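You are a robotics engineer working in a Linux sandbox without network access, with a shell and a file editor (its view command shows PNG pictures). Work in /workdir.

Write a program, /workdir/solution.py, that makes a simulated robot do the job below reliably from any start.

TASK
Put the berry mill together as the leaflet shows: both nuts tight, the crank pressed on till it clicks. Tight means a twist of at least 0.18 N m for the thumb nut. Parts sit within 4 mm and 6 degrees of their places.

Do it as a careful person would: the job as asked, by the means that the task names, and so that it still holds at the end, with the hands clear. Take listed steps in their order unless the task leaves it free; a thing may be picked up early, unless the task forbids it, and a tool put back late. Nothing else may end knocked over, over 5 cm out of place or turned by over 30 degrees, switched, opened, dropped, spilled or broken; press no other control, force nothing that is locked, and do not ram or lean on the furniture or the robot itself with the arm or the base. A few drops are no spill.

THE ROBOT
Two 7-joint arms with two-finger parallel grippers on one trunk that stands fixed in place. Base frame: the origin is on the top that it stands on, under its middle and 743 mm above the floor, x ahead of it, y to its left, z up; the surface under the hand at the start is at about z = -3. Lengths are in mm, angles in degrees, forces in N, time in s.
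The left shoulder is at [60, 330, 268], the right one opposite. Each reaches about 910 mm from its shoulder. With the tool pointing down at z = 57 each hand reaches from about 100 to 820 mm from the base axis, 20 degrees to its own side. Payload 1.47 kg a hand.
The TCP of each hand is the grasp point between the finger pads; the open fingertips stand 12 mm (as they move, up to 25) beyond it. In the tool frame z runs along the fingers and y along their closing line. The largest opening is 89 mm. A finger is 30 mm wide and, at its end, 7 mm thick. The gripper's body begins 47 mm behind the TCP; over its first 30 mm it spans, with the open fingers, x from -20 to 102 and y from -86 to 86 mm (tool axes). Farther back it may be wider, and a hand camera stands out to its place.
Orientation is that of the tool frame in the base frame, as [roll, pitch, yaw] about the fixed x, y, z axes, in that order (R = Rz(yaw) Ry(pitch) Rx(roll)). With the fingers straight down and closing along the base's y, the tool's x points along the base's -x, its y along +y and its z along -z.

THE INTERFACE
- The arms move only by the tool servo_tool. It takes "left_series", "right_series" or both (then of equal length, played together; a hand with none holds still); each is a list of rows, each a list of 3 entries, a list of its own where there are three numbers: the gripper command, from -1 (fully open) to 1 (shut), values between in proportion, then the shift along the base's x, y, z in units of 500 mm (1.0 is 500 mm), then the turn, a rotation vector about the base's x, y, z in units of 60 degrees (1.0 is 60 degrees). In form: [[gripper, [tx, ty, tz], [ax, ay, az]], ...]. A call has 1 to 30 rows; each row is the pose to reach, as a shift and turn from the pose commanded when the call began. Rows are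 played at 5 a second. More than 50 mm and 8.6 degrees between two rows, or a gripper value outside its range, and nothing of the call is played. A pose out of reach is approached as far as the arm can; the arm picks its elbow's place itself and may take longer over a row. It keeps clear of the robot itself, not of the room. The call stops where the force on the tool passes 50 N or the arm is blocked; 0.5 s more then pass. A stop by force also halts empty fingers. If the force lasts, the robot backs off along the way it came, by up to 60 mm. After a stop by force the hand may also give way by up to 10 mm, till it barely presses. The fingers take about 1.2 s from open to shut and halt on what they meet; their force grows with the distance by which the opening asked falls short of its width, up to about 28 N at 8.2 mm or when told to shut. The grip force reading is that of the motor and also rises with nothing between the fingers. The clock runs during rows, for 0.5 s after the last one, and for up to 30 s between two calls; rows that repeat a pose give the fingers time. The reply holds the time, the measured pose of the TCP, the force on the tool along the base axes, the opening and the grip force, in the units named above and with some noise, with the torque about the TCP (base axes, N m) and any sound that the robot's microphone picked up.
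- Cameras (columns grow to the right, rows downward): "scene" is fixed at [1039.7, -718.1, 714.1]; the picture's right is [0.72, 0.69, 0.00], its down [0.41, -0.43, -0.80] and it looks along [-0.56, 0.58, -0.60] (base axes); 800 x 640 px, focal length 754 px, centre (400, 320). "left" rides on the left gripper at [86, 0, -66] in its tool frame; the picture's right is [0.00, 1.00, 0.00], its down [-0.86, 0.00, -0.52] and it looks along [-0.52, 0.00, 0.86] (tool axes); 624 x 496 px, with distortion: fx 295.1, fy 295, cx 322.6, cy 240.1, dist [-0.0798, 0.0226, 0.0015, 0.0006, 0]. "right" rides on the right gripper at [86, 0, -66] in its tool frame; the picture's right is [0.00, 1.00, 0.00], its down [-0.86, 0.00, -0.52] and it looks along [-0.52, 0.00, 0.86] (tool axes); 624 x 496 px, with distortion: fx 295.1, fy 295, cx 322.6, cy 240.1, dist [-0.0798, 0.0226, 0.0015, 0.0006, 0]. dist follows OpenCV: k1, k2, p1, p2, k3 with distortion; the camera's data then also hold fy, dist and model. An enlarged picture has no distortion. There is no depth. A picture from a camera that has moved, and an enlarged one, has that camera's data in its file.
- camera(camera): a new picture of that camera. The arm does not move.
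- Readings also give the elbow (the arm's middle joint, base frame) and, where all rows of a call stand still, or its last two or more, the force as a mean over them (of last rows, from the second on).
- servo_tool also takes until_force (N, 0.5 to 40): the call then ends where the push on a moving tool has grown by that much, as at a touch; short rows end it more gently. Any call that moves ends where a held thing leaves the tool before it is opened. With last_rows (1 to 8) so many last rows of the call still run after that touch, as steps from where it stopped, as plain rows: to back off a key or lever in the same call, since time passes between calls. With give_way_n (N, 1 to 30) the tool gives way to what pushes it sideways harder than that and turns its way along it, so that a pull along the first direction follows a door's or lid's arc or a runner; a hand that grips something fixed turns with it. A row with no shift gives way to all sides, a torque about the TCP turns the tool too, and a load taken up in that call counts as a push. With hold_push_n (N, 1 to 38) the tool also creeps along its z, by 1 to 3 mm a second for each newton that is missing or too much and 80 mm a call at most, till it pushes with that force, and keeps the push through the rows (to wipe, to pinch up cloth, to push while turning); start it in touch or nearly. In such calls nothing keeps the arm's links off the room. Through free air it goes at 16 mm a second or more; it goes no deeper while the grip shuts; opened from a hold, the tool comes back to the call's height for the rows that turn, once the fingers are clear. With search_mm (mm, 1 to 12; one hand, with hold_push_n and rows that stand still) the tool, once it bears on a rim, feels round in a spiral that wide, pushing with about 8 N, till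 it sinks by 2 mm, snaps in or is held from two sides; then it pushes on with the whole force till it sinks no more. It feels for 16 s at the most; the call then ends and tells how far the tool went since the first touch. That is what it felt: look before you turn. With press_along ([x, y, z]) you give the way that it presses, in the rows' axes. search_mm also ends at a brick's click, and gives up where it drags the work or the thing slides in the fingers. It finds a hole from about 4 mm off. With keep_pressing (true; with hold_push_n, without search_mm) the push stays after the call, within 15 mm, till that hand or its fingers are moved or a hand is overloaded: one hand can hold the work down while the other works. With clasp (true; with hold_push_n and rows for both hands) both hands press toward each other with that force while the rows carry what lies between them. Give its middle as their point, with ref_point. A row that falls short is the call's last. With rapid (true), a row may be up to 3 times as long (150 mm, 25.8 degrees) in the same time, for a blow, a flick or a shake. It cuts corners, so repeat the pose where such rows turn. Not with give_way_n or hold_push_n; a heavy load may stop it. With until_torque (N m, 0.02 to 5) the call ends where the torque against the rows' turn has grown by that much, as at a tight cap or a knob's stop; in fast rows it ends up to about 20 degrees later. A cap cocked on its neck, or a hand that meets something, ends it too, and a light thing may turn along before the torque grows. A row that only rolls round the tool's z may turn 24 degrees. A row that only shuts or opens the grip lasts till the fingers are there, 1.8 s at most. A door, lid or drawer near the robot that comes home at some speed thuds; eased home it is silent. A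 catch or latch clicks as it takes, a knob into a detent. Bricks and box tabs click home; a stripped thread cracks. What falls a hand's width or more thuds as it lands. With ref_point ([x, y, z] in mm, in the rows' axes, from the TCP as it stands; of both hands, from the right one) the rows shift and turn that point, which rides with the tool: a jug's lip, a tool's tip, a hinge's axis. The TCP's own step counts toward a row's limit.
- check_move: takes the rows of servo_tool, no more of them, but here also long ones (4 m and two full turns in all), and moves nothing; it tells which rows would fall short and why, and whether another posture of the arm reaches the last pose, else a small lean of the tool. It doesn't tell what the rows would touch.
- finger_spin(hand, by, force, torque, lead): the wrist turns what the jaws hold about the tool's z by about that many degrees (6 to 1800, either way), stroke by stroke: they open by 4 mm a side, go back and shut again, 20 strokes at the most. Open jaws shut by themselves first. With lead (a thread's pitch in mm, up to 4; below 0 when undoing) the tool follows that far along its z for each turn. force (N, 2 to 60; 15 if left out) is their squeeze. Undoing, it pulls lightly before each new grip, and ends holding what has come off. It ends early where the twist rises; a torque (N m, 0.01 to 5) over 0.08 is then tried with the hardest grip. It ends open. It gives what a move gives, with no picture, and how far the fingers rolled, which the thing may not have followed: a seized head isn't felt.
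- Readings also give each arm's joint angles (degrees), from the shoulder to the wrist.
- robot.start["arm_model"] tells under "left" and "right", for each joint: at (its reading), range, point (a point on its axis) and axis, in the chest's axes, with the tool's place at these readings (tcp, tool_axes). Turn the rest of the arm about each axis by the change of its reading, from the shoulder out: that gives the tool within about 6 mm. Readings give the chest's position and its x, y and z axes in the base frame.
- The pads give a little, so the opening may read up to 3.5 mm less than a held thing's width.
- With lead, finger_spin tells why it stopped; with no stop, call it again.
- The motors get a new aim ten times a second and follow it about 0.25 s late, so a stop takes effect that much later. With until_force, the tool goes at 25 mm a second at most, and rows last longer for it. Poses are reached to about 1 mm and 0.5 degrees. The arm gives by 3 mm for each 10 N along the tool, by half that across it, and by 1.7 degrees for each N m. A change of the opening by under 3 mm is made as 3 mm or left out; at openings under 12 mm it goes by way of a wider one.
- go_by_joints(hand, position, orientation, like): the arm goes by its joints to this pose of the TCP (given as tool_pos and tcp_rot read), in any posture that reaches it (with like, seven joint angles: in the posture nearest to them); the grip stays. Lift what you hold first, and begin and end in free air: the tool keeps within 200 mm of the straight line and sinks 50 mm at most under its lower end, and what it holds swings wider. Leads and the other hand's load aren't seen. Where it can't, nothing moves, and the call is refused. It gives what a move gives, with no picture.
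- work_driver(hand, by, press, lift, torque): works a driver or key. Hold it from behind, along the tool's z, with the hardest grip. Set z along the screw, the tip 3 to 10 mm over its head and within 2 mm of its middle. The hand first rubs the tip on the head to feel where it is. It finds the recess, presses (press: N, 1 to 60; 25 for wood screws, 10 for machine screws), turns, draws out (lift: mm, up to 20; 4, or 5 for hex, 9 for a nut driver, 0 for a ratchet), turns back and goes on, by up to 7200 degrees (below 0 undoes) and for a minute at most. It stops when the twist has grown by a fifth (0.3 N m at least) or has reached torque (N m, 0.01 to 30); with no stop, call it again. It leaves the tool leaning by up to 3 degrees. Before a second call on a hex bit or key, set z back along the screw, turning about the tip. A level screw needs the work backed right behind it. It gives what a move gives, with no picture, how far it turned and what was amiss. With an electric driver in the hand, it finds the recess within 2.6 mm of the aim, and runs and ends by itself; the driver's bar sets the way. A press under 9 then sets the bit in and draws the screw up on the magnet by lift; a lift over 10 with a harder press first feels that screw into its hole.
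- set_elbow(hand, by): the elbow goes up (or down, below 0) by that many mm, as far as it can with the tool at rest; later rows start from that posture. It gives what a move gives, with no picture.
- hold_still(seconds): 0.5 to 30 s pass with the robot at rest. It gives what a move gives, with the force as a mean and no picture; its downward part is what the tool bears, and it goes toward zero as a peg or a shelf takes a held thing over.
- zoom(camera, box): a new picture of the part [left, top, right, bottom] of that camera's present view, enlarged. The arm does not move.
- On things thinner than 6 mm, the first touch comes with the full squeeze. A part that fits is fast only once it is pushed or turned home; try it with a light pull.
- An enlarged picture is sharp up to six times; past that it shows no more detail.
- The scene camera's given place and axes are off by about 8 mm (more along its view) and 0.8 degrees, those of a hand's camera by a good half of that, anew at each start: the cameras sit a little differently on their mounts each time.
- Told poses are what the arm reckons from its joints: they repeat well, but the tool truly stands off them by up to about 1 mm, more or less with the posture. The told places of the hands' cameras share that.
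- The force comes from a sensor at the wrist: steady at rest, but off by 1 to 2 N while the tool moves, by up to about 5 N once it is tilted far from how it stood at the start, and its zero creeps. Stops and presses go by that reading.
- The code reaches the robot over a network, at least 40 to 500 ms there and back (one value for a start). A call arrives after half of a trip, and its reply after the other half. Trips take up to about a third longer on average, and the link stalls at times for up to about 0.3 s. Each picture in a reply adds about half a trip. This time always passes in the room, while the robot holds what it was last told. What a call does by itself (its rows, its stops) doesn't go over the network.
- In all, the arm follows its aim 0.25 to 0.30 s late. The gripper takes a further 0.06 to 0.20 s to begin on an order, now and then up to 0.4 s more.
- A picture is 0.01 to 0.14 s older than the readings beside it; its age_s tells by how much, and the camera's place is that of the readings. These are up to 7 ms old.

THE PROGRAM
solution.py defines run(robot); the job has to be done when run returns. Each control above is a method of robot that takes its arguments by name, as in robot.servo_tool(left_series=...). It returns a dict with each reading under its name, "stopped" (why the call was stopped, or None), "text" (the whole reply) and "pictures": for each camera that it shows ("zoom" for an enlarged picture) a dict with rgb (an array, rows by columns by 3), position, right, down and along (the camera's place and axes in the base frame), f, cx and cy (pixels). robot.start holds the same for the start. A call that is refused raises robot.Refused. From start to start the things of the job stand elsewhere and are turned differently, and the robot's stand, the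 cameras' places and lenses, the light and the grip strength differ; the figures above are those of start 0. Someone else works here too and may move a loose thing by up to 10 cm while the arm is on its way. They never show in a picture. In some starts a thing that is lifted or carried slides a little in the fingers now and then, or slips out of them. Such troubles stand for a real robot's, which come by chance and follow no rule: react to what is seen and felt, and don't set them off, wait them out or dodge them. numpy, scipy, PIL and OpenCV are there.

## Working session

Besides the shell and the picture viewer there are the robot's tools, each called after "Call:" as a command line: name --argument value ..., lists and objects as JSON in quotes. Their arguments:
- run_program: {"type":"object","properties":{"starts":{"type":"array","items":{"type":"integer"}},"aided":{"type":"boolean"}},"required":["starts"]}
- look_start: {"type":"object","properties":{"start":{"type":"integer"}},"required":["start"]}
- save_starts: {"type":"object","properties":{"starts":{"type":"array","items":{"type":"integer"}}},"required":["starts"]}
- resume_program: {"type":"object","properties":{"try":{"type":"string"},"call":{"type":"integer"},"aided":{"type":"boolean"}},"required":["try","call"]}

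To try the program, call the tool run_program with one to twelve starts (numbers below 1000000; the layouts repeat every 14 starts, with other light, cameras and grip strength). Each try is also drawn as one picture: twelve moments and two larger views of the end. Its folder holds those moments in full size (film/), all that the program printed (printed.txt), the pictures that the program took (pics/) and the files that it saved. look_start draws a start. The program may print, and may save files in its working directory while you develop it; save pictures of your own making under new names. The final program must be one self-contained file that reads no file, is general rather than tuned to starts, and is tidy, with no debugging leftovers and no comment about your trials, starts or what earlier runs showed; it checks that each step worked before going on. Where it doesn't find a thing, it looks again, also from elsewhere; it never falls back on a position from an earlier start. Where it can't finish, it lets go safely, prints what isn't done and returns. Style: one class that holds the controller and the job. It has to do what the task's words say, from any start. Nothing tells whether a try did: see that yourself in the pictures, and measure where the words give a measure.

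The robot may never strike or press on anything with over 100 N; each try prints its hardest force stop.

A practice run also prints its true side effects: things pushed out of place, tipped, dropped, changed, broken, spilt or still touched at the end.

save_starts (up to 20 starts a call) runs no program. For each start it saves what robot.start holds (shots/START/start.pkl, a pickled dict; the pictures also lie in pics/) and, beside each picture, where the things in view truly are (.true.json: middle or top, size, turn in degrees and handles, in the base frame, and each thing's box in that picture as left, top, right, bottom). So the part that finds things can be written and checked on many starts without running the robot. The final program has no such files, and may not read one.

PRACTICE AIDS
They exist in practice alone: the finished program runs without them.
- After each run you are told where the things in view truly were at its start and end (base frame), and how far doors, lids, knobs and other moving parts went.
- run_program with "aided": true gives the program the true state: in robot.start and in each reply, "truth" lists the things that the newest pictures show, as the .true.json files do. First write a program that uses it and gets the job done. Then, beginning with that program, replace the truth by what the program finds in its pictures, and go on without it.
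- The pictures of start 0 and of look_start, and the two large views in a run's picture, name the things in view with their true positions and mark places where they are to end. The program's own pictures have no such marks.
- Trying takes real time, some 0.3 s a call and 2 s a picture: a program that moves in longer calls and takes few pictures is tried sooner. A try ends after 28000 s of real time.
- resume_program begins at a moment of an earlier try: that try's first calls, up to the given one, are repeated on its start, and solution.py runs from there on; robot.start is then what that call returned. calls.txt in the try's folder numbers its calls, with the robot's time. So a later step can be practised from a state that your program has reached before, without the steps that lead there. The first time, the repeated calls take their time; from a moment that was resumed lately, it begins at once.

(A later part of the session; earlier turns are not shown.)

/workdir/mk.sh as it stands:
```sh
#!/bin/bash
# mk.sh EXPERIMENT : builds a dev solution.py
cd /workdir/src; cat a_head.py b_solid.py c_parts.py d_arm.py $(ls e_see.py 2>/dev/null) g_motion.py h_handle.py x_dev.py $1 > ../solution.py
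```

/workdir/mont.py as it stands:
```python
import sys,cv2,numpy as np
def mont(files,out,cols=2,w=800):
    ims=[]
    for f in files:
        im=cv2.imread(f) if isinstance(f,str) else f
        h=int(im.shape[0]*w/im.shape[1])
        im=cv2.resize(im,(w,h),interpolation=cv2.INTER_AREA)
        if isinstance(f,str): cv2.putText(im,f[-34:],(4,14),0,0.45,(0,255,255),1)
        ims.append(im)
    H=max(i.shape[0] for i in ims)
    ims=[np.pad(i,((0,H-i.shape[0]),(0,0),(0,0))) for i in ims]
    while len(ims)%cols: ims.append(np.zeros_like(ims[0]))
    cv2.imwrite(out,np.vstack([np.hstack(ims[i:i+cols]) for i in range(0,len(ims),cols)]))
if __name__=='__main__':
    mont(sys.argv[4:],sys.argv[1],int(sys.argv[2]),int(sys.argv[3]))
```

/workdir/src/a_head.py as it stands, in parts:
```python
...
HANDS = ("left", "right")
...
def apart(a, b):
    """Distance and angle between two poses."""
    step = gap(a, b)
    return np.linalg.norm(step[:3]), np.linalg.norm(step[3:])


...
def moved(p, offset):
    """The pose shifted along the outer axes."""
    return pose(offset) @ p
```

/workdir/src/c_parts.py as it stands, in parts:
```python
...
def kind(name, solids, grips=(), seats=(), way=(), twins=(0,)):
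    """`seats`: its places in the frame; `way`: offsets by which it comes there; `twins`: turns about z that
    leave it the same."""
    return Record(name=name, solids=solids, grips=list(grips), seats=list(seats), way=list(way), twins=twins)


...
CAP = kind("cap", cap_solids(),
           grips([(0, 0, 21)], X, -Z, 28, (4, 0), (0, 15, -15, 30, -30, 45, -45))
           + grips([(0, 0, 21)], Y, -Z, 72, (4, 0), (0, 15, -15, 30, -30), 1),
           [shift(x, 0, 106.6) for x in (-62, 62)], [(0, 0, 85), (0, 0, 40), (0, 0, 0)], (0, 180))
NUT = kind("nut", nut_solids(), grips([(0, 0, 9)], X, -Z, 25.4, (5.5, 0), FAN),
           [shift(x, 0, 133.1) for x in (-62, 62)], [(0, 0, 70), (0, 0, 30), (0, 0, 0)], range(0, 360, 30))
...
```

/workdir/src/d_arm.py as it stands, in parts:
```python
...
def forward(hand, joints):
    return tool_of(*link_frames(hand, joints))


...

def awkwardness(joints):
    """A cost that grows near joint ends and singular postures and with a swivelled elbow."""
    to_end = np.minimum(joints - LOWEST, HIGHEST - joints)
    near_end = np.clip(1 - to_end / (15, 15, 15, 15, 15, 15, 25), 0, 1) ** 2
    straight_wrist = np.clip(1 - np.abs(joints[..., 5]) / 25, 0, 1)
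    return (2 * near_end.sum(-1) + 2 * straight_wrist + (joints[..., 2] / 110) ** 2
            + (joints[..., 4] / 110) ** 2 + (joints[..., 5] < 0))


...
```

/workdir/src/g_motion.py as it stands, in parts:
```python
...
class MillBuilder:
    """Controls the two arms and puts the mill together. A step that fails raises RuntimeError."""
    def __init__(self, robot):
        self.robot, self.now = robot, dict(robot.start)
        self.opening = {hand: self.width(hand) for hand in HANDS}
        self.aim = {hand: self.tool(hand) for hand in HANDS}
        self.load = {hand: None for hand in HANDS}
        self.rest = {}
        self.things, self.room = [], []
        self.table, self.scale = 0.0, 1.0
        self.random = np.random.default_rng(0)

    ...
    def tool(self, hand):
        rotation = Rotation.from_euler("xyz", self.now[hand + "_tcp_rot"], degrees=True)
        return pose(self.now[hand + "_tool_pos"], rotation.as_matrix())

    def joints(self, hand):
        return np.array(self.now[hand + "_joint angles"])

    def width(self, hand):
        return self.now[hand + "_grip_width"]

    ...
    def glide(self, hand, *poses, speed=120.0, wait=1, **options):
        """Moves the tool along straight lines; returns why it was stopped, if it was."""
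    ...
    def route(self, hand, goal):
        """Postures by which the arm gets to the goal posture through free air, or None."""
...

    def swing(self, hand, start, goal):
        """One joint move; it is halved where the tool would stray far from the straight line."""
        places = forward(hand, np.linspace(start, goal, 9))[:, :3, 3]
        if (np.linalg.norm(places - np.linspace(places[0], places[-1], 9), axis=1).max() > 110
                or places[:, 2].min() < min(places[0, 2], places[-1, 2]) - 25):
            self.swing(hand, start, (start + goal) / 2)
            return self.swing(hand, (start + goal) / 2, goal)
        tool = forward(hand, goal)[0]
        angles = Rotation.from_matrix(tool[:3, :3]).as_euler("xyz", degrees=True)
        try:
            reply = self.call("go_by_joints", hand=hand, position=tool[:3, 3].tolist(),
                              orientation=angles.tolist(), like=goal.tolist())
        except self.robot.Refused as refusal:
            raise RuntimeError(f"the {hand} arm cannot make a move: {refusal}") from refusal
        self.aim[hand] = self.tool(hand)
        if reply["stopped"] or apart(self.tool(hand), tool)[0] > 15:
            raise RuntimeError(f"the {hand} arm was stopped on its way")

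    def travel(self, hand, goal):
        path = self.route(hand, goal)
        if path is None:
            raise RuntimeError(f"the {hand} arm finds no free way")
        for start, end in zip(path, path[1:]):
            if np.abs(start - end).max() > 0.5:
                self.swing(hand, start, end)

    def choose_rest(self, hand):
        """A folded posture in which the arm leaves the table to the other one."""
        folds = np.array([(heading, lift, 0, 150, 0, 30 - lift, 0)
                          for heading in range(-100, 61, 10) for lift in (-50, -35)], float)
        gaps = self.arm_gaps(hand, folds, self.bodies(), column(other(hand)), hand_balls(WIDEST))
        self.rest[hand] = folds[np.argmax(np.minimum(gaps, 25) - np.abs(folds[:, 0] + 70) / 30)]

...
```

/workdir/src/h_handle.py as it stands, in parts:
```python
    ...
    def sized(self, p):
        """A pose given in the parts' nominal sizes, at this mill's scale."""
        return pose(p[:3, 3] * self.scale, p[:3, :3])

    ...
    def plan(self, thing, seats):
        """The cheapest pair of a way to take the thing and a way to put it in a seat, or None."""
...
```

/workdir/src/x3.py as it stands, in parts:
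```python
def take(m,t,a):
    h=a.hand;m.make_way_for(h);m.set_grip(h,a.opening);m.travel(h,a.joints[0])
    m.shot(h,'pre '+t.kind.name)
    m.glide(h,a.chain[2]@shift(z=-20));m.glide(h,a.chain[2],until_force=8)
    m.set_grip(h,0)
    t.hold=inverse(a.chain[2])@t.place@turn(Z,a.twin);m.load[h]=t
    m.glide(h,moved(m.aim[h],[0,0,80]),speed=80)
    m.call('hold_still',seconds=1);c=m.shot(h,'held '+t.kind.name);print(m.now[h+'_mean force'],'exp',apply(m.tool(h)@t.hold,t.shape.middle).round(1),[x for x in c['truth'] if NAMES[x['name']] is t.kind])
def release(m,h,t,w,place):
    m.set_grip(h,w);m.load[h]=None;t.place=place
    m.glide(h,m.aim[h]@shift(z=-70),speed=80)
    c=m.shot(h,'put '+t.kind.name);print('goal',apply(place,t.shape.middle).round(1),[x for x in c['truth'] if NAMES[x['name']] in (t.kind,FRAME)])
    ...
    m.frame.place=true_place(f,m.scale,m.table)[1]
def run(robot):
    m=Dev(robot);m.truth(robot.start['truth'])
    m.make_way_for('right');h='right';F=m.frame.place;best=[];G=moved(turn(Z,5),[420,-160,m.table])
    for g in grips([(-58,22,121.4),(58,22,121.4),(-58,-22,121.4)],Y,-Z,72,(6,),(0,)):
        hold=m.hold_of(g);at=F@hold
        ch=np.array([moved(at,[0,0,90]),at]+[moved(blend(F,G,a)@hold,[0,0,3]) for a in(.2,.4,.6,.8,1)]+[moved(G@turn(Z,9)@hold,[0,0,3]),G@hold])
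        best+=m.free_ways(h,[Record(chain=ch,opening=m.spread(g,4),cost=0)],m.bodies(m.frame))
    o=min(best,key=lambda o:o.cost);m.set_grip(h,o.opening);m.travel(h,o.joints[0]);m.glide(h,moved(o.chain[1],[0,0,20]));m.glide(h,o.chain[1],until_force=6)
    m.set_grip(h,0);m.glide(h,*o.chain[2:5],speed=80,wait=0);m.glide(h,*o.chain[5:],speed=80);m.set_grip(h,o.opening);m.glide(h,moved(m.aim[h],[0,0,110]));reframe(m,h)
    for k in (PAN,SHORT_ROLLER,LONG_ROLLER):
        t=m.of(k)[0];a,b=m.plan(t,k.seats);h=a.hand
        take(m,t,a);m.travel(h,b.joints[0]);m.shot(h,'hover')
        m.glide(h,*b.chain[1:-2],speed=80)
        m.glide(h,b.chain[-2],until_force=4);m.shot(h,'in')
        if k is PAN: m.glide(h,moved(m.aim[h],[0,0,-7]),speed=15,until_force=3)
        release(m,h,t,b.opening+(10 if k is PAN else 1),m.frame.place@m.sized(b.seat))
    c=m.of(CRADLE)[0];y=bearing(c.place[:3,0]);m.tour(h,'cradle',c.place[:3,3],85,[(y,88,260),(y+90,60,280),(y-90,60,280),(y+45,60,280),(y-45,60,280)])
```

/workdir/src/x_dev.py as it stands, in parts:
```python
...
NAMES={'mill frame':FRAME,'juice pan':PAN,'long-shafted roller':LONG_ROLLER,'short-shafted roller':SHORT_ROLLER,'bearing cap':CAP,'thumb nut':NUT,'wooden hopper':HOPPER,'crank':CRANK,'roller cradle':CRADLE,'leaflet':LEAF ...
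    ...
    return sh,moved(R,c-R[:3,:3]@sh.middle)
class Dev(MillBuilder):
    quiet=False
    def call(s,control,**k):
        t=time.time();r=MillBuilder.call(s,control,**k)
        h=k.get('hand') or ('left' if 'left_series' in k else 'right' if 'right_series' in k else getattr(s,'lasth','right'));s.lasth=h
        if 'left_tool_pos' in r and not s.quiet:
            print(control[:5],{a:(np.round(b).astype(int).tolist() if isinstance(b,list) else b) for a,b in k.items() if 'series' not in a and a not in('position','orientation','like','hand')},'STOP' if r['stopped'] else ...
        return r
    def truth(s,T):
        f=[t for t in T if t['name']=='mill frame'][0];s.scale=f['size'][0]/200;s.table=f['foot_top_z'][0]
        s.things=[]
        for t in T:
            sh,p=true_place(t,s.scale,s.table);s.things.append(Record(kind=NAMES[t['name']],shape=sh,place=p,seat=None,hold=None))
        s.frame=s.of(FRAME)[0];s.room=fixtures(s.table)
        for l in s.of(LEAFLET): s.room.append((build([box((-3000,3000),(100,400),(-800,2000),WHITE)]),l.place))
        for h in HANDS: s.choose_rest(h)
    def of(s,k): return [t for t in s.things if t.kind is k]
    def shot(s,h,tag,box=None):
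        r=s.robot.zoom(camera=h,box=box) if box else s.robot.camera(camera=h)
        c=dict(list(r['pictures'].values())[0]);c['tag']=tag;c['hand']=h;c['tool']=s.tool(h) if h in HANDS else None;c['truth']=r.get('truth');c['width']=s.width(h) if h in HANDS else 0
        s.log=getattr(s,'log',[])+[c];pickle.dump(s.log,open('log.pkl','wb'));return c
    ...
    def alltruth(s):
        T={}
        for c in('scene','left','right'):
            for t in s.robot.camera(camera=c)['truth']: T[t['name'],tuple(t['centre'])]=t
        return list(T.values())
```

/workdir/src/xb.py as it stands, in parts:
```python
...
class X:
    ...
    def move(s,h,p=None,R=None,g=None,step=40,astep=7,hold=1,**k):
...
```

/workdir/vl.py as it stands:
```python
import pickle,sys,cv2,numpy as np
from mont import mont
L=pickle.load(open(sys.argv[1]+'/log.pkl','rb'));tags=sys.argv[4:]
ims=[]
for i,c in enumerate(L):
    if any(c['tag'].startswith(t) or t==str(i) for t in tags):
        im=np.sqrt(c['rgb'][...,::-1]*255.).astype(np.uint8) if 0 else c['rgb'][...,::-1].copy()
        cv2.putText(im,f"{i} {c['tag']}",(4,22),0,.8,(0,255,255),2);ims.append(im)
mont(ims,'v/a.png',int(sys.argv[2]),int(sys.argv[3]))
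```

Call:
run_program --starts '[12]' --aided true

```text
start 12: the program ran to its end; ended at 123 s after 77 calls; force stops 0; side effects: none; picture: runs/011_start12/film.png
truly, at the start (base frame, mm): mill frame middle [355.0, -199.0, 62.0], turned -85.0 degrees; juice pan middle [469.0, -398.0, 12.0], turned -15.0 degrees; long-shafted roller middle [122.0, -81.0, 21.0], turned -158.0 degrees; short-shafted roller middle [180.0, -41.0, 21.0], turned -158.0 degrees; bearing cap middle [23.0, 148.0, 8.0], turned -62.0 degrees; bearing cap middle [320.0, 16.0, 8.0], turned -128.0 degrees; wooden hopper middle [604.0, -566.0, 38.0], turned -135.0 degrees; thumb nut middle [276.0, 97.0, 3.0], turned -115.0 degrees; thumb nut middle [363.0, 49.0, 3.0], turned 78.0 degrees; crank middle [693.0, -88.0, 5.0], turned -60.0 degrees; leaflet middle [505.0, 165.0, 128.0], turned -39.0 degrees; roller cradle middle [147.0, -55.0, 5.0], turned -68.0 degrees
truly, at the end (base frame, mm): mill frame middle [417.0, -144.0, 62.0], turned -10.0 degrees; juice pan middle [536.0, -347.0, 12.0], turned -14.0 degrees; long-shafted roller middle [427.0, -166.0, 90.0], turned -100.0 degrees; short-shafted roller middle [421.0, -125.0, 90.0], turned -100.0 degrees; bearing cap middle [23.0, 148.0, 8.0], turned -62.0 degrees; bearing cap middle [320.0, 16.0, 8.0], turned -128.0 degrees; wooden hopper middle [604.0, -566.0, 38.0], turned -135.0 degrees; thumb nut middle [276.0, 97.0, 3.0], turned -115.0 degrees; thumb nut middle [363.0, 49.0, 3.0], turned 78.0 degrees; crank middle [693.0, -88.0, 5.0], turned -60.0 degrees; roller cradle middle [148.0, -55.0, 5.0], turned -68.0 degrees; leaflet middle [505.0, 165.0, 128.0], turned -39.0 degrees
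1.0], 'size': [36.0, 36.0, 169.0], 'yaw': -158.0, 'tilt': 90, 'foot_top_z': [81.0, 121.0]}]
go_by {}  l [297.8, -121.1, 233.4] [-177.9, 4.5, 6.2] F [0.0, 0.2, -1.6] M [-0.05, 0.0, 0.01] w 35.5 27.1 q [66, 10, -6, 103, 4, 71, 65] []
go_by {}  l [413.8, -163.8, 190.5] [179.9, 0.0, -9.9] F [-0.2, 0.1, -1.6] M [-0.02, -0.02, 0.0] w 35.5 27.3 q [54, 28, 1, 85, 0, 67, 45] []
servo {}  l [413.3, -163.0, 152.4] [179.9, 0.1, -9.8] F [0.1, 0.3, -1.6] M [-0.05, 0.02, 0.0] w 35.5 27.2 q [53, 30, 1, 88, -1, 61, 45] []
servo {'until_force': 4}  l [412.7, -163.7, 127.8] [179.8, 0.1, -10.0] F [-0.3, -0.9, -1.5] M [-0.05, 0.04, -0.07] w 35.5 27.2 q [53, 32, 1, 90, -1, 58, 45] []
servo {}  l [412.8, -163.7, 127.8] [179.8, 0.1, -10.0] F [0.1, 0.1, 0.0] M [-0.02, 0.02, 0.0] w 41.1 0.1 q [53, 32, 1, 90, -1, 58, 45] []
servo {}  l [413.5, -163.8, 197.8] [-179.8, 0.1, -10.0] F [0.0, 0.2, -0.3] M [-0.03, 0.0, 0.0] w 41.1 0.1 q [53, 28, 2, 84, -1, 68, 45] []
goal [ 427.6 -166.1   89.4] [{'name': 'mill frame', 'centre': [417.0, -144.0, 62.0], 'size': [190.0, 142.0, 135.0], 'yaw': -10.0, 'tilt': 0, 'foot_top_z': [-5.0, 130.0]}, {'name': 'long-shafted roller', 'centre': [427.0, -166.0, 90.0], 'size': [36.0, 36.0, 169.0], 'yaw': -100.0, 'tilt': 90, 'foot_top_z': [69.0, 111.0]}]
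skip cradle -68.00000000000001 88
go_by {}  l [273.3, -52.7, 151.8] [178.8, 16.9, -82.6] F [0.1, -0.6, 0.3] M [0.05, 0.0, 0.02] w 41.1 0.0 q [61, 12, 2, 114, -5, 71, -17] []
go_by {}  l [94.9, -75.3, 176.7] [180.0, -1.1, -158.2] F [0.0, 0.4, -0.1] M [-0.06, 0.0, -0.01] w 41.1 0.2 q [82, -9, 3, 135, 2, 53, -75] []
hold_ {'seconds': 0.5}  l [95.3, -75.5, 176.7] [179.9, -1.1, -158.1] F [0.0, 0.3, 0.0] M [-0.05, 0.0, -0.01] w 41.1 0.1 q [82, -8, 3, 135, 2, 53, -75] []
go_by {}  l [114.1, -13.6, 204.2] [175.9, 7.1, -106.1] F [-0.1, 0.2, 0.0] M [-0.03, -0.02, 0.01] w 41.1 0.1 q [78, -15, 2, 136, 1, 68, -26] []
go_by {}  l [198.3, -33.8, 176.4] [180.0, -1.2, 22.2] F [0.1, 0.2, 0.0] M [-0.04, 0.01, 0.0] w 41.1 0.0 q [64, -12, 6, 138, 0, 53, 92] []
hold_ {'seconds': 0.5}  l [198.2, -33.9, 176.4] [180.0, -1.2, 22.1] F [0.1, 0.2, -0.1] M [-0.03, 0.02, 0.0] w 41.1 0.0 q [64, -12, 6, 138, 0, 53, 92] []
skip cradle -23.000000000000014 60
go_by {}  l [168.3, -3.6, 176.9] [179.7, -1.2, 67.2] F [0.4, 0.6, -0.3] M [-0.09, 0.05, 0.0] w 41.1 0.1 q [69, -19, 4, 145, 0, 55, 139] []
hold_ {'seconds': 0.5}  l [168.8, -4.0, 177.0] [179.8, -1.2, 67.0] F [0.1, 0.2, -0.2] M [-0.03, 0.01, 0.0] w 41.1 0.1 q [69, -19, 4, 145, 0, 55, 139] []
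```

```bash
cd /workdir; cut -c1-330 runs/011_start12/printed.txt | sed -n 4,42p;  python vl.py runs/011_start12 4 400 pre held hover in put
```

```text
servo {}  r [380.2, -252.5, 143.6] [-180.0, 0.0, -85.2] F [-0.1, 0.0, 0.2] M [0.0, -0.01, 0.0] w 72.2 0.1 q [13, -21, 1, 152, 0, 48, 98] []
servo {'until_force': 6}  r [380.5, -252.6, 123.8] [-180.0, 0.0, -85.2] F [0.0, -0.1, 0.0] M [0.02, 0.0, 0.01] w 72.2 0.1 q [13, -18, 1, 154, 0, 44, 98] []
servo {}  r [379.1, -253.4, 123.4] [179.8, -0.1, -85.5] F [-5.3, -2.9, 1.0] M [0.13, -0.7, 0.11] w 69.6 28.1 q [13, -18, 1, 154, 0, 44, 99] []
servo {}  r [451.6, -185.7, 123.2] [-179.9, 0.3, -31.6] F [-0.6, 2.2, -5.8] M [0.39, 0.03, -0.29] w 72.2 27.6 q [20, -1, 1, 137, 0, 44, 51] []
servo {} STOP r [475.8, -152.6, 136.2] [179.3, -0.4, -3.1] F [1.2, -15.7, 5.4] M [-0.37, 0.0, 0.13] w 34.4 10.4 q [21, 4, 3, 129, -1, 48, 27] ['stopped in row 12 (right hand): the held thing left the tool; the commanded pose is now the measured one']
servo {}  r [478.0, -154.9, 137.9] [179.0, -0.9, -2.7] F [-0.2, -0.1, 0.0] M [0.01, -0.03, 0.0] w 72.2 0.0 q [21, 4, 3, 129, -2, 47, 27] []
servo {}  r [471.1, -145.4, 241.5] [179.5, -0.3, -2.7] F [-0.2, -0.1, 0.0] M [0.01, -0.03, 0.0] w 72.2 0.1 q [21, -4, 4, 119, 0, 65, 27] []
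{'name': 'mill frame', 'centre': [417.0, -144.0, 62.0], 'size': [190.0, 142.0, 135.0], 'yaw': -10.0, 'tilt': 0, 'foot_top_z': [-5.0, 130.0]}
servo {}  r [471.1, -145.4, 241.2] [179.4, -0.3, -2.7] F [-0.3, 0.1, 0.1] M [-0.01, -0.04, 0.0] w 38.1 0.1 q [21, -4, 4, 119, 0, 65, 27] []
go_by {}  r [446.9, -479.6, 119.7] [-179.9, -9.9, 74.9] F [0.1, 0.2, 0.2] M [-0.02, 0.02, 0.0] w 38.1 0.0 q [-2, 0, -23, 136, 14, 46, -110] []
servo {}  r [450.1, -468.9, 55.6] [179.9, -10.1, 75.1] F [0.2, -0.2, 0.4] M [0.0, 0.04, 0.0] w 38.1 0.0 q [-2, 9, -20, 138, 23, 36, -116] []
servo {'until_force': 8}  r [450.7, -465.8, 36.5] [179.9, -10.1, 75.1] F [0.0, -0.2, 0.0] M [0.03, 0.0, 0.0] w 38.1 0.1 q [-3, 12, -19, 139, 26, 34, -119] []
servo {}  r [450.7, -465.8, 36.6] [179.9, -10.1, 75.1] F [-0.1, -0.4, 0.0] M [0.06, -0.01, 0.0] w 0.0 21.0 q [-3, 12, -19, 139, 26, 34, -119] []
servo {}  r [451.0, -465.8, 116.8] [179.9, -10.1, 75.1] F [0.2, -0.4, 0.3] M [0.05, 0.04, 0.01] w 0.0 21.8 q [-2, 0, -21, 137, 14, 45, -108] []
hold_ {'seconds': 1}  r [451.0, -465.6, 116.7] [179.9, -10.1, 75.1] F [0.5, -0.3, 0.1] M [0.04, 0.07, 0.01] w 0.0 21.0 q [-2, 0, -21, 137, 14, 45, -109] []
[0.16, -0.12, 0.06] exp [ 469.  -398.2   92.5] [{'name': 'juice pan', 'centre': [536.0, -347.0, 12.0], 'size': [85.0, 149.0, 33.0], 'yaw': -14.0, 'tilt': 0, 'foot_top_z': [-5.0, 28.0]}]
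go_by {}  r [380.1, -348.7, 122.9] [179.7, -9.8, 80.2] F [0.2, -0.3, 0.1] M [0.04, 0.03, 0.0] w 0.0 21.4 q [-9, -20, 1, 156, 14, 44, -99] []
servo {}  r [392.4, -287.9, 69.4] [-179.7, -10.1, 79.8] F [0.0, 0.1, 0.0] M [-0.02, 0.0, 0.0] w 0.0 21.7 q [-2, -9, 6, 157, 21, 31, -94] []
servo {'until_force': 4}  r [402.4, -226.7, 53.3] [-179.7, -10.1, 79.8] F [0.2, -0.5, 0.2] M [0.06, 0.03, 0.01] w 0.0 21.4 q [4, -2, 11, 154, 23, 26, -86] []
servo {'until_force': 3}  r [402.6, -226.9, 45.9] [-179.7, -10.1, 79.8] F [0.1, -0.3, -0.1] M [0.04, 0.02, 0.01] w 0.0 21.3 q [4, -1, 11, 154, 24, 24, -86] []
servo {}  r [402.6, -227.0, 45.9] [-179.7, -10.1, 79.8] F [0.4, 0.1, 0.0] M [-0.01, 0.06, 0.02] w 25.9 0.1 q [4, -1, 11, 154, 24, 24, -86] []
servo {}  r [401.4, -239.6, 115.3] [-179.7, -10.1, 79.8] F [0.1, -0.1, 0.2] M [0.0, 0.02, 0.0] w 25.9 0.2 q [2, -14, 9, 153, 19, 39, -84] []
goal [ 414.4 -158.5   23.3] [{'name': 'mill frame', 'centre': [417.0, -144.0, 62.0], 'size': [190.0, 142.0, 135.0], 'yaw': -10.0, 'tilt': 0, 'foot_top_z': [-5.0, 130.0]}, {'name': 'juice pan', 'centre': [536.0, -347.0, 12.0], 'size': [85.0, 149.0, 33.0], 'yaw': -14.0, 'tilt': 0, 'foot_top_z': [-5.0, 28.0]}]
go_by {}  r [140.1, -552.2, 266.4] [-179.8, -0.1, -70.1] F [0.1, -0.3, 0.1] M [0.05, 0.02, 0.01] w 25.9 0.0 q [-68, -50, -2, 150, -1, 80, 1] []
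servo {}  l [292.3, 289.0, 266.3] [-179.9, -0.1, -10.2] F [0.1, 0.3, -0.2] M [-0.03, 0.01, 0.0] w 62.2 0.0 q [10, -50, 0, 150, 0, 80, 0] []
go_by {}  l [179.2, -41.6, 126.5] [-179.7, -0.2, -68.1] F [0.1, 0.3, 0.1] M [-0.04, 0.02, 0.0] w 62.2 0.2 q [71, -6, 2, 142, 0, 44, 4] []
servo {}  l [180.7, -39.7, 60.8] [179.9, 0.2, -68.0] F [0.1, 0.3, 0.0] M [-0.05, 0.01, 0.0] w 62.2 0.0 q [70, 3, 2, 145, 0, 32, 4] []
servo {'until_force': 8}  l [180.8, -40.2, 41.2] [179.9, 0.1, -68.0] F [0.0, 0.3, 0.1] M [-0.04, 0.01, 0.0] w 62.2 0.0 q [70, 6, 2, 146, 0, 28, 4] []
servo {}  l [180.7, -40.2, 41.3] [179.8, 0.1, -68.0] F [-0.6, 0.2, 0.1] M [-0.05, 0.03, -0.01] w 35.9 28.0 q [70, 6, 2, 146, 0, 28, 4] []
servo {}  l [180.6, -40.4, 121.1] [179.9, 0.1, -68.0] F [0.1, 0.2, -1.3] M [-0.04, 0.02, 0.0] w 35.9 27.7 q [69, -6, 3, 143, 1, 43, 3] []
hold_ {'seconds': 1}  l [180.5, -40.3, 120.8] [179.9, 0.1, -68.0] F [0.2, 0.3, -1.6] M [-0.04, 0.02, 0.0] w 35.9 28.3 q [69, -6, 3, 143, 1, 43, 3] []
[0.08, 0.3, -1.43] exp [180.5 -40.3 100.6] [{'name': 'short-shafted roller', 'centre': [181.0, -41.0, 100.0], 'size': [36.0, 36.0, 140.0], 'yaw': -158.0, 'tilt': 90, 'foot_top_z': [80.0, 120.0]}]
go_by {}  l [244.6, -101.4, 224.9] [-179.4, 6.5, -34.3] F [-0.1, 0.3, -1.5] M [-0.06, 0.0, 0.01] w 35.9 27.5 q [64, 5, 1, 111, 3, 70, 30] []
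go_by {}  l [420.8, -124.7, 190.3] [-179.7, -0.1, -10.1] F [-0.4, -0.2, -1.7] M [0.02, -0.05, -0.01] w 35.9 28.1 q [52, 23, 0, 93, 0, 64, 42] []
servo {}  l [420.4, -123.8, 152.0] [179.7, -0.2, -9.7] F [0.0, 0.3, -1.6] M [-0.05, 0.01, 0.01] w 35.9 27.4 q [52, 25, 0, 97, 0, 58, 42] []
servo {'until_force': 4}  l [419.8, -124.3, 117.6] [179.5, 0.2, -10.1] F [0.3, -1.7, -1.4] M [-0.1, -0.01, -0.15] w 35.5 28.2 q [51, 27, 0, 99, 0, 53, 41] []
servo {}  l [420.2, -123.8, 117.5] [179.5, 0.2, -10.1] F [0.0, 0.2, -0.2] M [-0.03, 0.01, 0.0] w 41.1 0.1 q [51, 27, 0, 99, 0, 53, 41] []
servo {}  l [420.2, -124.0, 187.4] [179.5, 0.2, -10.1] F [0.0, 0.3, -0.3] M [-0.05, 0.0, 0.0] w 41.1 0.1 q [51, 23, 0, 94, 0, 63, 41] []
goal [ 420.5 -124.4   89.4] [{'name': 'mill frame', 'centre': [417.0, -144.0, 62.0], 'size': [190.0, 142.0, 135.0], 'yaw': -10.0, 'tilt': 0, 'foot_top_z': [-5.0, 130.0]}, {'name': 'short-shafted roller', 'centre': [421.0, -125.0, 90.0], 'size': [36.0, 36.0, 140.0], 'yaw': -100.0, 'tilt': 90, 'foot_top_z': [69.0, 111.0]}]
```

View /workdir/v/a.png

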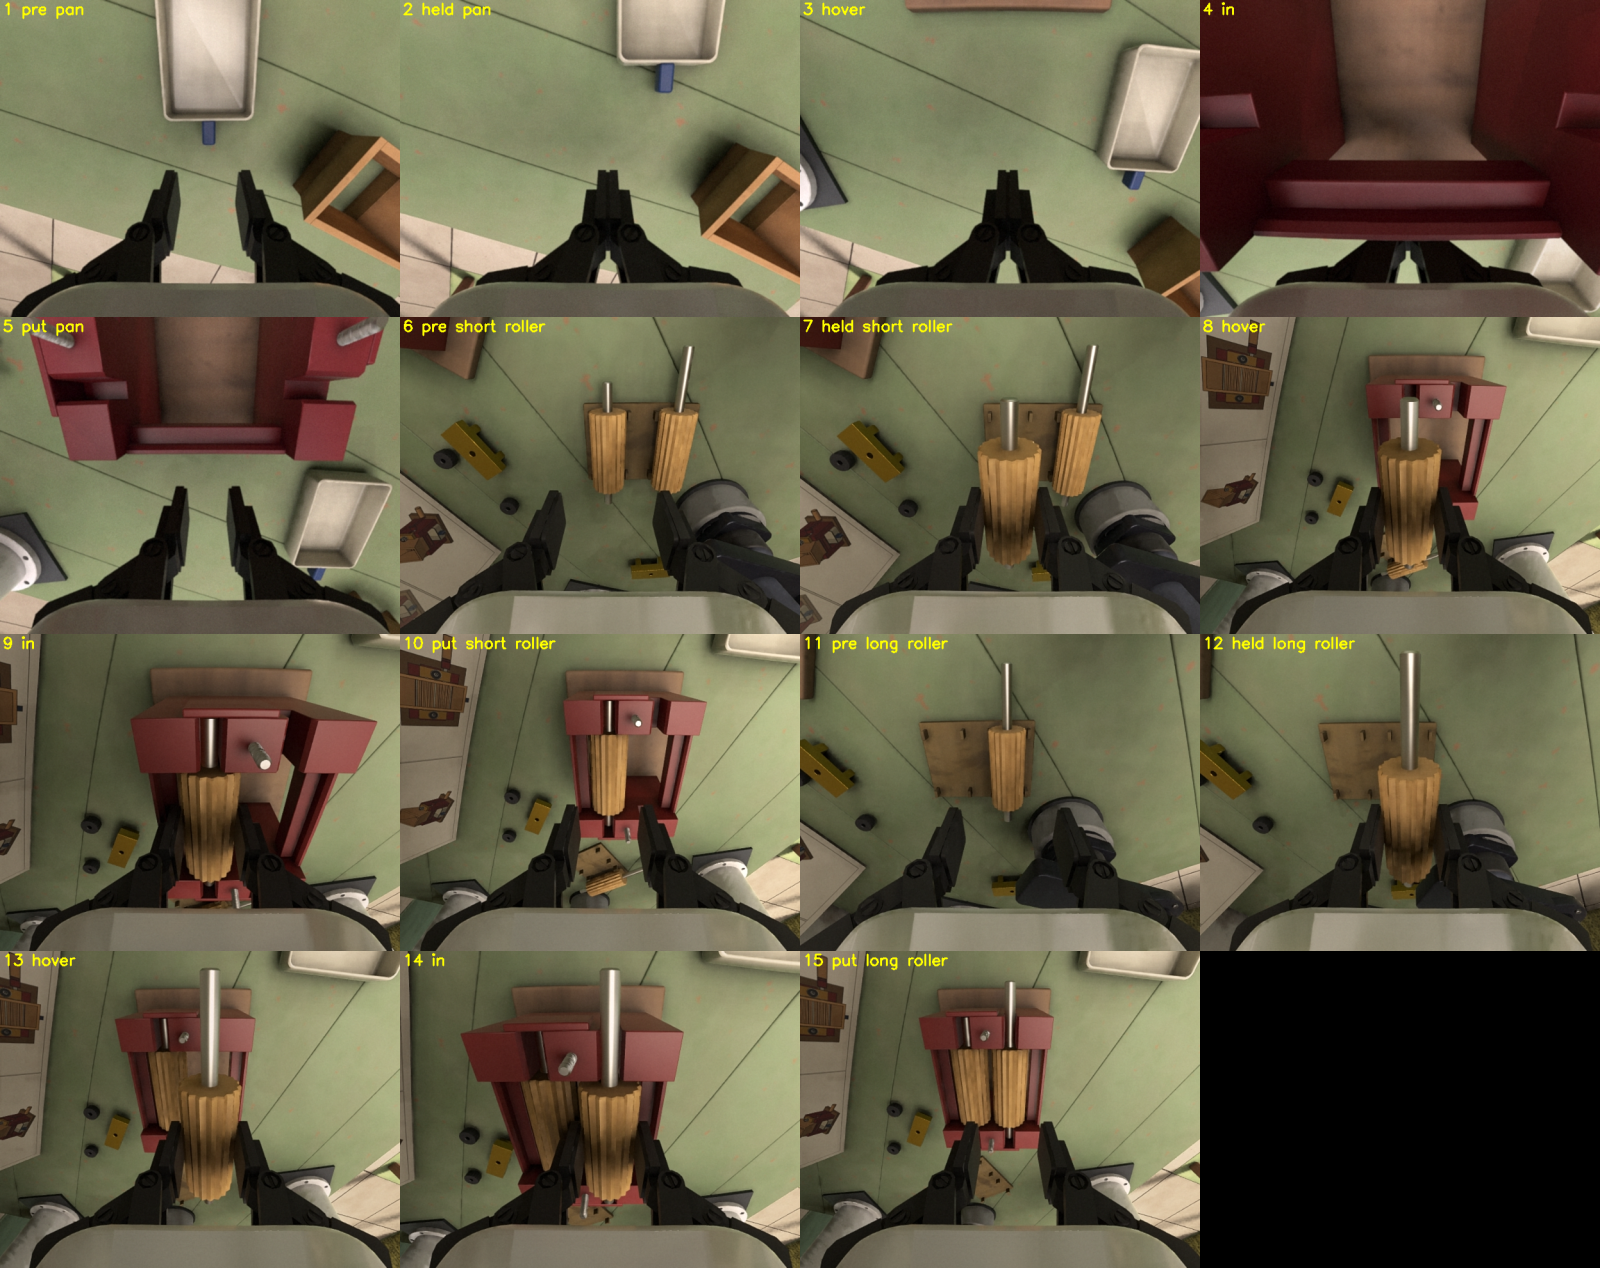

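```bash
cd /workdir
tail -3 runs/011_start12/calls.txt | cut -c1-200
python - <<'E'
s=open('/workdir/src/x3.py').read()
open('/workdir/src/x_exp.py','w').write(s[:s.index('def run(')]+'''
def resume(robot):
    m=Dev(robot);m.quiet=True;m.call('hold_still',seconds=.5);m.quiet=False
    m.aim={h:m.tool(h) for h in HANDS};m.opening={h:m.width(h) for h in HANDS};m.truth(m.alltruth());return m
''')
s=open('/workdir/src/x_dev.py').read()
s=s.replace("self.robot, self.now","self.robot, self.now").replace("class Dev(MillBuilder):\n    quiet=False\n","""class Dev(MillBuilder):
    quiet=False
    def __init__(s,robot):
        if 'left_tool_pos' not in robot.start: robot.start.update(robot.hold_still(seconds=.5))
        MillBuilder.__init__(s,robot)
""")
open('/workdir/src/x_dev.py','w').write(s)
E
cat > src/x4.py <<'E'
def run(robot):
    m=resume(robot);print([(t.kind.name,t.place[:3,3].round()) for t in m.things])
    for i,t in enumerate(m.of(CAP)):
        a,b=m.plan(t,[CAP.seats[i]]);h=a.hand
        take(m,t,a);m.travel(h,b.joints[0]);m.shot(h,'hover')
        off=np.array([1.5,1.5,0])*i
        m.glide(h,moved(b.chain[1],off),speed=80);print('seat z',b.chain[2][:3,3])
        if m.glide(h,moved(b.chain[2],off-[0,0,2]),until_force=3,speed=25) and m.tool(h)[2,3]>b.chain[2][2,3]+5:
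            m.shot(h,'stuck');m.glide(h,m.aim[h],wait=3,hold_push_n=8,search_mm=4)
        m.shot(h,'in');release(m,h,t,b.opening+6,m.frame.place@m.sized(b.seat))
    for i,t in enumerate(m.of(NUT)):
        a,b=m.plan(t,[NUT.seats[i]]);h=a.hand
        take(m,t,a);m.travel(h,b.joints[0]);m.shot(h,'hover')
        off=np.array([1.5,1.5,0])*i
        m.glide(h,moved(b.chain[1],off),speed=80);print('seat z',b.chain[2][:3,3])
        m.glide(h,moved(b.chain[2],off),until_force=3,speed=15);m.shot(h,'stuck')
        if i: m.glide(h,m.aim[h],wait=3,hold_push_n=6,search_mm=4)
        for j in range(3):
            r=m.call('finger_spin',hand=h,by=1800,force=15,torque=.3,lead=1.0);print([x for x in m.shot(h,'spun')['truth'] if NAMES[x['name']] is NUT])
            if 'twist' in r['text'] or 'tight' in r['text']: break
        m.aim[h]=m.tool(h);release(m,h,t,b.opening+10,m.frame.place@m.sized(b.seat))
E
cat src/x_exp.py src/x4.py > src/_x.py; ./mk.sh _x.py
```

```text
75 121.8 s go_by_joints
76 122.9 s hold_still
77 123.0 s zoom
```

Call:
resume_program --try "011_start12" --call 77 --aided true

```text
start 12: the program crashed; ended at 145 s after 15 calls; force stops 0; side effects: bc cap0 is still touched; picture: runs/012_start12/film.png
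truly, at the start (base frame, mm): mill frame middle [355.0, -199.0, 62.0], turned -85.0 degrees; juice pan middle [469.0, -398.0, 12.0], turned -15.0 degrees; long-shafted roller middle [122.0, -81.0, 21.0], turned -158.0 degrees; short-shafted roller middle [180.0, -41.0, 21.0], turned -158.0 degrees; bearing cap middle [23.0, 148.0, 8.0], turned -62.0 degrees; bearing cap middle [320.0, 16.0, 8.0], turned -128.0 degrees; wooden hopper middle [604.0, -566.0, 38.0], turned -135.0 degrees; thumb nut middle [276.0, 97.0, 3.0], turned -115.0 degrees; thumb nut middle [363.0, 49.0, 3.0], turned 78.0 degrees; crank middle [693.0, -88.0, 5.0], turned -60.0 degrees; leaflet middle [505.0, 165.0, 128.0], turned -39.0 degrees; roller cradle middle [147.0, -55.0, 5.0], turned -68.0 degrees
truly, at the end (base frame, mm): mill frame middle [417.0, -144.0, 62.0], turned -10.0 degrees; juice pan middle [536.0, -347.0, 12.0], turned -14.0 degrees; long-shafted roller middle [427.0, -166.0, 90.0], turned -100.0 degrees; short-shafted roller middle [421.0, -125.0, 90.0], turned -100.0 degrees; bearing cap middle [23.0, 148.0, 88.0], turned -62.0 degrees; bearing cap middle [320.0, 16.0, 8.0], turned -128.0 degrees; wooden hopper middle [604.0, -566.0, 38.0], turned -135.0 degrees; thumb nut middle [276.0, 97.0, 3.0], turned -115.0 degrees; thumb nut middle [363.0, 49.0, 3.0], turned 78.0 degrees; crank middle [693.0, -88.0, 5.0], turned -60.0 degrees; roller cradle middle [148.0, -55.0, 5.0], turned -68.0 degrees
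0.1, -0.2] M [-0.01, 0.02, 0.01] w 52.2 0.2 q [142, -32, -35, 172, -34, 54, -14] []
servo {'until_force': 8}  l [17.3, 145.5, 41.0] [180.0, 15.0, -151.9] F [0.2, 0.2, -0.3] M [-0.01, 0.02, 0.01] w 52.2 0.0 q [141, -28, -36, 173, -36, 48, -13] []
servo {}  l [17.3, 145.4, 41.1] [180.0, 15.0, -151.9] F [0.4, 0.3, 0.1] M [-0.04, 0.04, 0.02] w 26.3 28.1 q [141, -28, -36, 173, -36, 48, -13] []
servo {}  l [17.3, 144.9, 120.9] [-179.9, 14.8, -151.9] F [0.2, 0.3, -2.7] M [-0.03, 0.02, 0.0] w 26.3 27.5 q [140, -46, -28, 168, -29, 72, -16] []
hold_ {'seconds': 1}  l [17.4, 145.0, 120.6] [-179.9, 14.8, -151.9] F [0.0, 0.2, -2.7] M [-0.03, 0.0, 0.0] w 26.3 27.8 q [140, -46, -28, 168, -29, 72, -16] []
[0.04, 0.2, -2.74] exp [ 23.2 148.   88.4] [{'name': 'bearing cap', 'centre': [23.0, 148.0, 88.0], 'size': [27.0, 68.0, 26.0], 'yaw': -62.0, 'tilt': 0, 'foot_top_z': [74.0, 101.0]}, {'name': 'bearing cap', 'centre': [320.0, 16.0, 8.0], 'size': [27.0, 68.0, 26.0], 'yaw': -128.0, 'tilt': 0, 'foot_top_z': [-5.0, 21.0]}]
Traceback (most recent call last):
  File "solution.py", line 676, in swing
    reply = self.call("go_by_joints", hand=hand, position=tool[:3, 3].tolist(),
  File "solution.py", line 778, in call
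    t=time.time();r=MillBuilder.call(s,control,**k)
                    ~~~~~~~~~~~~~~~~^^^^^^^^^^^^^^^
  File "solution.py", line 515, in call
    reply = getattr(self.robot, control)(**arguments)
Refused: it found no way there; nothing moved

The above exception was the direct cause of the following exception:

Traceback (most recent call last):
  File "solution.py", line 838, in run
    take(m,t,a);m.travel(h,b.joints[0]);m.shot(h,'hover')
                ~~~~~~~~^^^^^^^^^^^^^^^
  File "solution.py", line 690, in travel
    self.swing(hand, start, end)
    ~~~~~~~~~~^^^^^^^^^^^^^^^^^^
  File "solution.py", line 679, in swing
    raise RuntimeError(f"the {hand} arm cannot make a move: {refusal}") from refusal
RuntimeError: the left arm cannot make a move: it found no way there; nothing moved
```

```bash
cd /workdir; cut -c1-250 runs/012_start12/printed.txt | head -12; tail -5 runs/012_start12/calls.txt; python - <<'E'
s=open('/workdir/src/g_motion.py').read()
a=s.index("    def swing(");b=s.index("    def choose_rest(")
s=s[:a]+'''    def swing(self, hand, goal):
        """One joint move. Where the robot will not make it, the tool is led along the same way."""
        tool = forward(hand, goal)[0]
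        angles = Rotation.from_matrix(tool[:3, :3]).as_euler("xyz", degrees=True)
        try:
            stopped = self.call("go_by_joints", hand=hand, position=tool[:3, 3].tolist(),
                                orientation=angles.tolist(), like=goal.tolist())["stopped"]
            self.aim[hand] = self.tool(hand)
        except self.robot.Refused:
            stopped = self.glide(hand, *forward(hand, np.linspace(self.joints(hand), goal, 7)[1:]), speed=180)
        if stopped:
            raise RuntimeError(f"the {hand} arm was stopped on its way")

    def travel(self, hand, goal):
        """Brings the arm to a posture through free air."""
        for _ in range(3):
            path = self.route(hand, goal)
            if path is None:
                raise RuntimeError(f"the {hand} arm finds no free way")
            for posture in (end for start, stop in zip(path, path[1:]) for end in legs(hand, start, stop)):
                self.swing(hand, posture)
                if np.abs(self.joints(hand) - posture).max() > 12:
                    break
            else:
                return
        if apart(self.tool(hand), forward(hand, goal)[0])[0] > 10:
            raise RuntimeError(f"the {hand} arm does not get there")

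'''+s[b:]
open('/workdir/src/g_motion.py','w').write(s)
s=open('/workdir/src/d_arm.py').read()
s=s.replace("def awkwardness(",'''def legs(hand, start, goal):
    """Postures that cut a joint move into pieces in which the tool keeps near a straight line."""
    if np.abs(goal - start).max() < 0.5:
        return []
    places = forward(hand, np.linspace(start, goal, 9))[:, :3, 3]
    if (np.linalg.norm(places - np.linspace(places[0], places[-1], 9), axis=1).max() < 110
            and places[:, 2].min() > min(places[0, 2], places[-1, 2]) - 25):
        return [goal]
    return legs(hand, start, (start + goal) / 2) + legs(hand, (start + goal) / 2, goal)


def awkwardness(''')
open('/workdir/src/d_arm.py','w').write(s)
s=open('/workdir/src/x_dev.py').read()
s=s.replace("t=time.time();r=MillBuilder.call(s,control,**k)","""t=time.time()
        try: r=MillBuilder.call(s,control,**k)
        except s.robot.Refused as e: print('REFUSED',control,e,np.round(k.get('position',0)),np.round(k.get('like',0)));raise""")
open('/workdir/src/x_dev.py','w').write(s)
E
./mk.sh _x.py
```

```text
[('frame', array([ 417., -144.,   -5.])), ('pan', array([ 539., -335.,   -5.])), ('short roller', array([ 421., -125.,   90.])), ('cap', array([ 23., 148.,  -5.])), ('cap', array([320.,  16.,  -5.])), ('hopper', array([ 604., -566.,   -5.])), ('nut',
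servo {}  l [168.8, -3.8, 176.9] [179.8, -1.2, 67.0] F [0.2, 0.2, -0.2] M [-0.04, 0.02, 0.0] w 52.2 0.0 q [69, -19, 4, 145, 0, 55, 139] []
go_by {}  l [29.8, 215.0, 85.5] [-170.7, 24.1, -106.3] F [0.1, 0.4, -0.1] M [-0.02, 0.0, 0.02] w 52.2 0.1 q [113, -39, 2, 174, -4, 70, 9] []
go_by {}  l [-2.2, 134.4, 121.9] [179.8, 15.1, -152.0] F [0.0, 0.3, -0.3] M [-0.03, -0.01, 0.0] w 52.2 0.0 q [145, -41, -29, 165, -28, 69, -14] []
servo {}  l [12.5, 142.9, 59.9] [180.0, 15.0, -151.9] F [0.2, 0.1, -0.2] M [-0.01, 0.02, 0.01] w 52.2 0.2 q [142, -32, -35, 172, -34, 54, -14] []
servo {'until_force': 8}  l [17.3, 145.5, 41.0] [180.0, 15.0, -151.9] F [0.2, 0.2, -0.3] M [-0.01, 0.02, 0.01] w 52.2 0.0 q [141, -28, -36, 173, -36, 48, -13] []
servo {}  l [17.3, 145.4, 41.1] [180.0, 15.0, -151.9] F [0.4, 0.3, 0.1] M [-0.04, 0.04, 0.02] w 26.3 28.1 q [141, -28, -36, 173, -36, 48, -13] []
servo {}  l [17.3, 144.9, 120.9] [-179.9, 14.8, -151.9] F [0.2, 0.3, -2.7] M [-0.03, 0.02, 0.0] w 26.3 27.5 q [140, -46, -28, 168, -29, 72, -16] []
hold_ {'seconds': 1}  l [17.4, 145.0, 120.6] [-179.9, 14.8, -151.9] F [0.0, 0.2, -2.7] M [-0.03, 0.0, 0.0] w 26.3 27.8 q [140, -46, -28, 168, -29, 72, -16] []
[0.04, 0.2, -2.74] exp [ 23.2 148.   88.4] [{'name': 'bearing cap', 'centre': [23.0, 148.0, 88.0], 'size': [27.0, 68.0, 26.0], 'yaw': -62.0, 'tilt': 0, 'foot_top_z': [74.0, 101.0]}, {'name': 'bearing cap', 'centre': [320.0, 16.0, 8.0], 'size': [27.0,
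Traceback (most recent call last):
  File "solution.py", line 676, in swing
87 136.1 s servo_tool
88 138.7 s servo_tool
89 140.8 s servo_tool
90 142.4 s hold_still
91 142.5 s camera
```

Call:
resume_program --try "011_start12" --call 77 --aided true

```text
start 12: the program ran to its end; ended at 606 s after 94 calls; force stops 0; side effects: none; picture: runs/013_start12/film.png
truly, at the start (base frame, mm): mill frame middle [355.0, -199.0, 62.0], turned -85.0 degrees; juice pan middle [469.0, -398.0, 12.0], turned -15.0 degrees; long-shafted roller middle [122.0, -81.0, 21.0], turned -158.0 degrees; short-shafted roller middle [180.0, -41.0, 21.0], turned -158.0 degrees; bearing cap middle [23.0, 148.0, 8.0], turned -62.0 degrees; bearing cap middle [320.0, 16.0, 8.0], turned -128.0 degrees; wooden hopper middle [604.0, -566.0, 38.0], turned -135.0 degrees; thumb nut middle [276.0, 97.0, 3.0], turned -115.0 degrees; thumb nut middle [363.0, 49.0, 3.0], turned 78.0 degrees; crank middle [693.0, -88.0, 5.0], turned -60.0 degrees; leaflet middle [505.0, 165.0, 128.0], turned -39.0 degrees; roller cradle middle [147.0, -55.0, 5.0], turned -68.0 degrees
truly, at the end (base frame, mm): mill frame middle [417.0, -144.0, 62.0], turned -10.0 degrees; juice pan middle [536.0, -347.0, 12.0], turned -14.0 degrees; long-shafted roller middle [427.0, -166.0, 90.0], turned -100.0 degrees; short-shafted roller middle [421.0, -124.0, 90.0], turned -100.0 degrees; bearing cap middle [359.0, -133.0, 109.0], turned -10.0 degrees; bearing cap middle [476.0, -154.0, 109.0], turned 170.0 degrees; wooden hopper middle [604.0, -566.0, 38.0], turned -135.0 degrees; thumb nut middle [359.0, -134.0, 130.0], turned 44.0 degrees; thumb nut middle [475.0, -154.0, 130.0],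 turned 51.0 degrees; crank middle [693.0, -88.0, 5.0], turned -60.0 degrees; leaflet middle [505.0, 165.0, 128.0], turned -39.0 degrees; roller cradle middle [148.0, -55.0, 5.0], turned -68.0 degrees
ch: [-1.6, 0.4, -1.0]', 'stopped in row 4 (left hand): it sank and bears again, or is held from two sides; the commanded pose is now the measured one']
finge {'by': 1800, 'force': 15, 'torque': 0.3, 'lead': 1.0}  l [475.0, -153.8, 155.5] [-179.6, 0.4, 126.9] F [0.2, -0.2, -0.6] M [0.01, 0.01, -0.02] w 35.1 0.1 q [19, 45, 46, 77, -32, 71, -167] ['fingers rolled: 1210.0', 'strokes: 7']
[{'name': 'thumb nut', 'centre': [359.0, -134.0, 130.0], 'size': [25.0, 25.0, 15.0], 'yaw': 44.0, 'tilt': 0, 'foot_top_z': [122.0, 137.0]}, {'name': 'thumb nut', 'centre': [475.0, -154.0, 133.0], 'size': [25.0, 25.0, 15.0], 'yaw': 15.0, 'tilt': 0, 'foot_top_z': [126.0, 141.0]}]
finge {'by': 1800, 'force': 15, 'torque': 0.3, 'lead': 1.0}  l [474.5, -153.5, 153.6] [-179.7, -0.6, 136.2] F [0.3, 0.1, -0.4] M [-0.04, 0.02, -0.01] w 35.1 0.1 q [21, 45, 43, 75, -30, 72, -158] ['fingers rolled: 890.0', 'strokes: 6']
[{'name': 'thumb nut', 'centre': [359.0, -134.0, 130.0], 'size': [25.0, 25.0, 15.0], 'yaw': 44.0, 'tilt': 0, 'foot_top_z': [122.0, 137.0]}, {'name': 'thumb nut', 'centre': [475.0, -154.0, 131.0], 'size': [25.0, 25.0, 15.0], 'yaw': -156.0, 'tilt': 0, 'foot_top_z': [123.0, 139.0]}]
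finge {'by': 1800, 'force': 15, 'torque': 0.3, 'lead': 1.0} STOP l [475.5, -154.0, 152.6] [179.2, -0.6, -150.9] F [0.1, -0.2, -0.6] M [0.01, 0.0, -0.02] w 35.1 0.1 q [29, 42, 30, 75, -20, 69, -91] ['fingers rolled: 503.0', 'strokes: 5', 'stopped: the twist at the wrist rose to the torque asked for']
[{'name': 'thumb nut', 'centre': [359.0, -134.0, 130.0], 'size': [25.0, 25.0, 15.0], 'yaw': 44.0, 'tilt': 0, 'foot_top_z': [122.0, 137.0]}, {'name': 'thumb nut', 'centre': [475.0, -154.0, 130.0], 'size': [25.0, 25.0, 15.0], 'yaw': 51.0, 'tilt': 0, 'foot_top_z': [122.0, 137.0]}]
servo {}  l [475.4, -154.0, 152.5] [179.2, -0.6, -150.9] F [0.1, -0.3, -0.5] M [0.02, 0.0, -0.02] w 38.1 0.1 q [29, 42, 30, 75, -20, 69, -91] []
servo {}  l [476.2, -154.3, 223.0] [179.2, -0.6, -150.9] F [0.1, -0.1, -0.6] M [0.0, 0.0, -0.02] w 38.1 0.1 q [30, 40, 31, 66, -19, 80, -92] []
goal [ 475.  -154.2  128.6] [{'name': 'mill frame', 'centre': [417.0, -144.0, 62.0], 'size': [190.0, 142.0, 135.0], 'yaw': -10.0, 'tilt': 0, 'foot_top_z': [-5.0, 130.0]}, {'name': 'thumb nut', 'centre': [359.0, -134.0, 130.0], 'size': [25.0, 25.0, 15.0], 'yaw': 44.0, 'tilt': 0, 'foot_top_z': [122.0, 137.0]}, {'name': 'thumb nut', 'centre': [475.0, -154.0, 130.0], 'size': [25.0, 25.0, 15.0], 'yaw': 51.0, 'tilt': 0, 'foot_top_z': [122.0, 137.0]}]
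```

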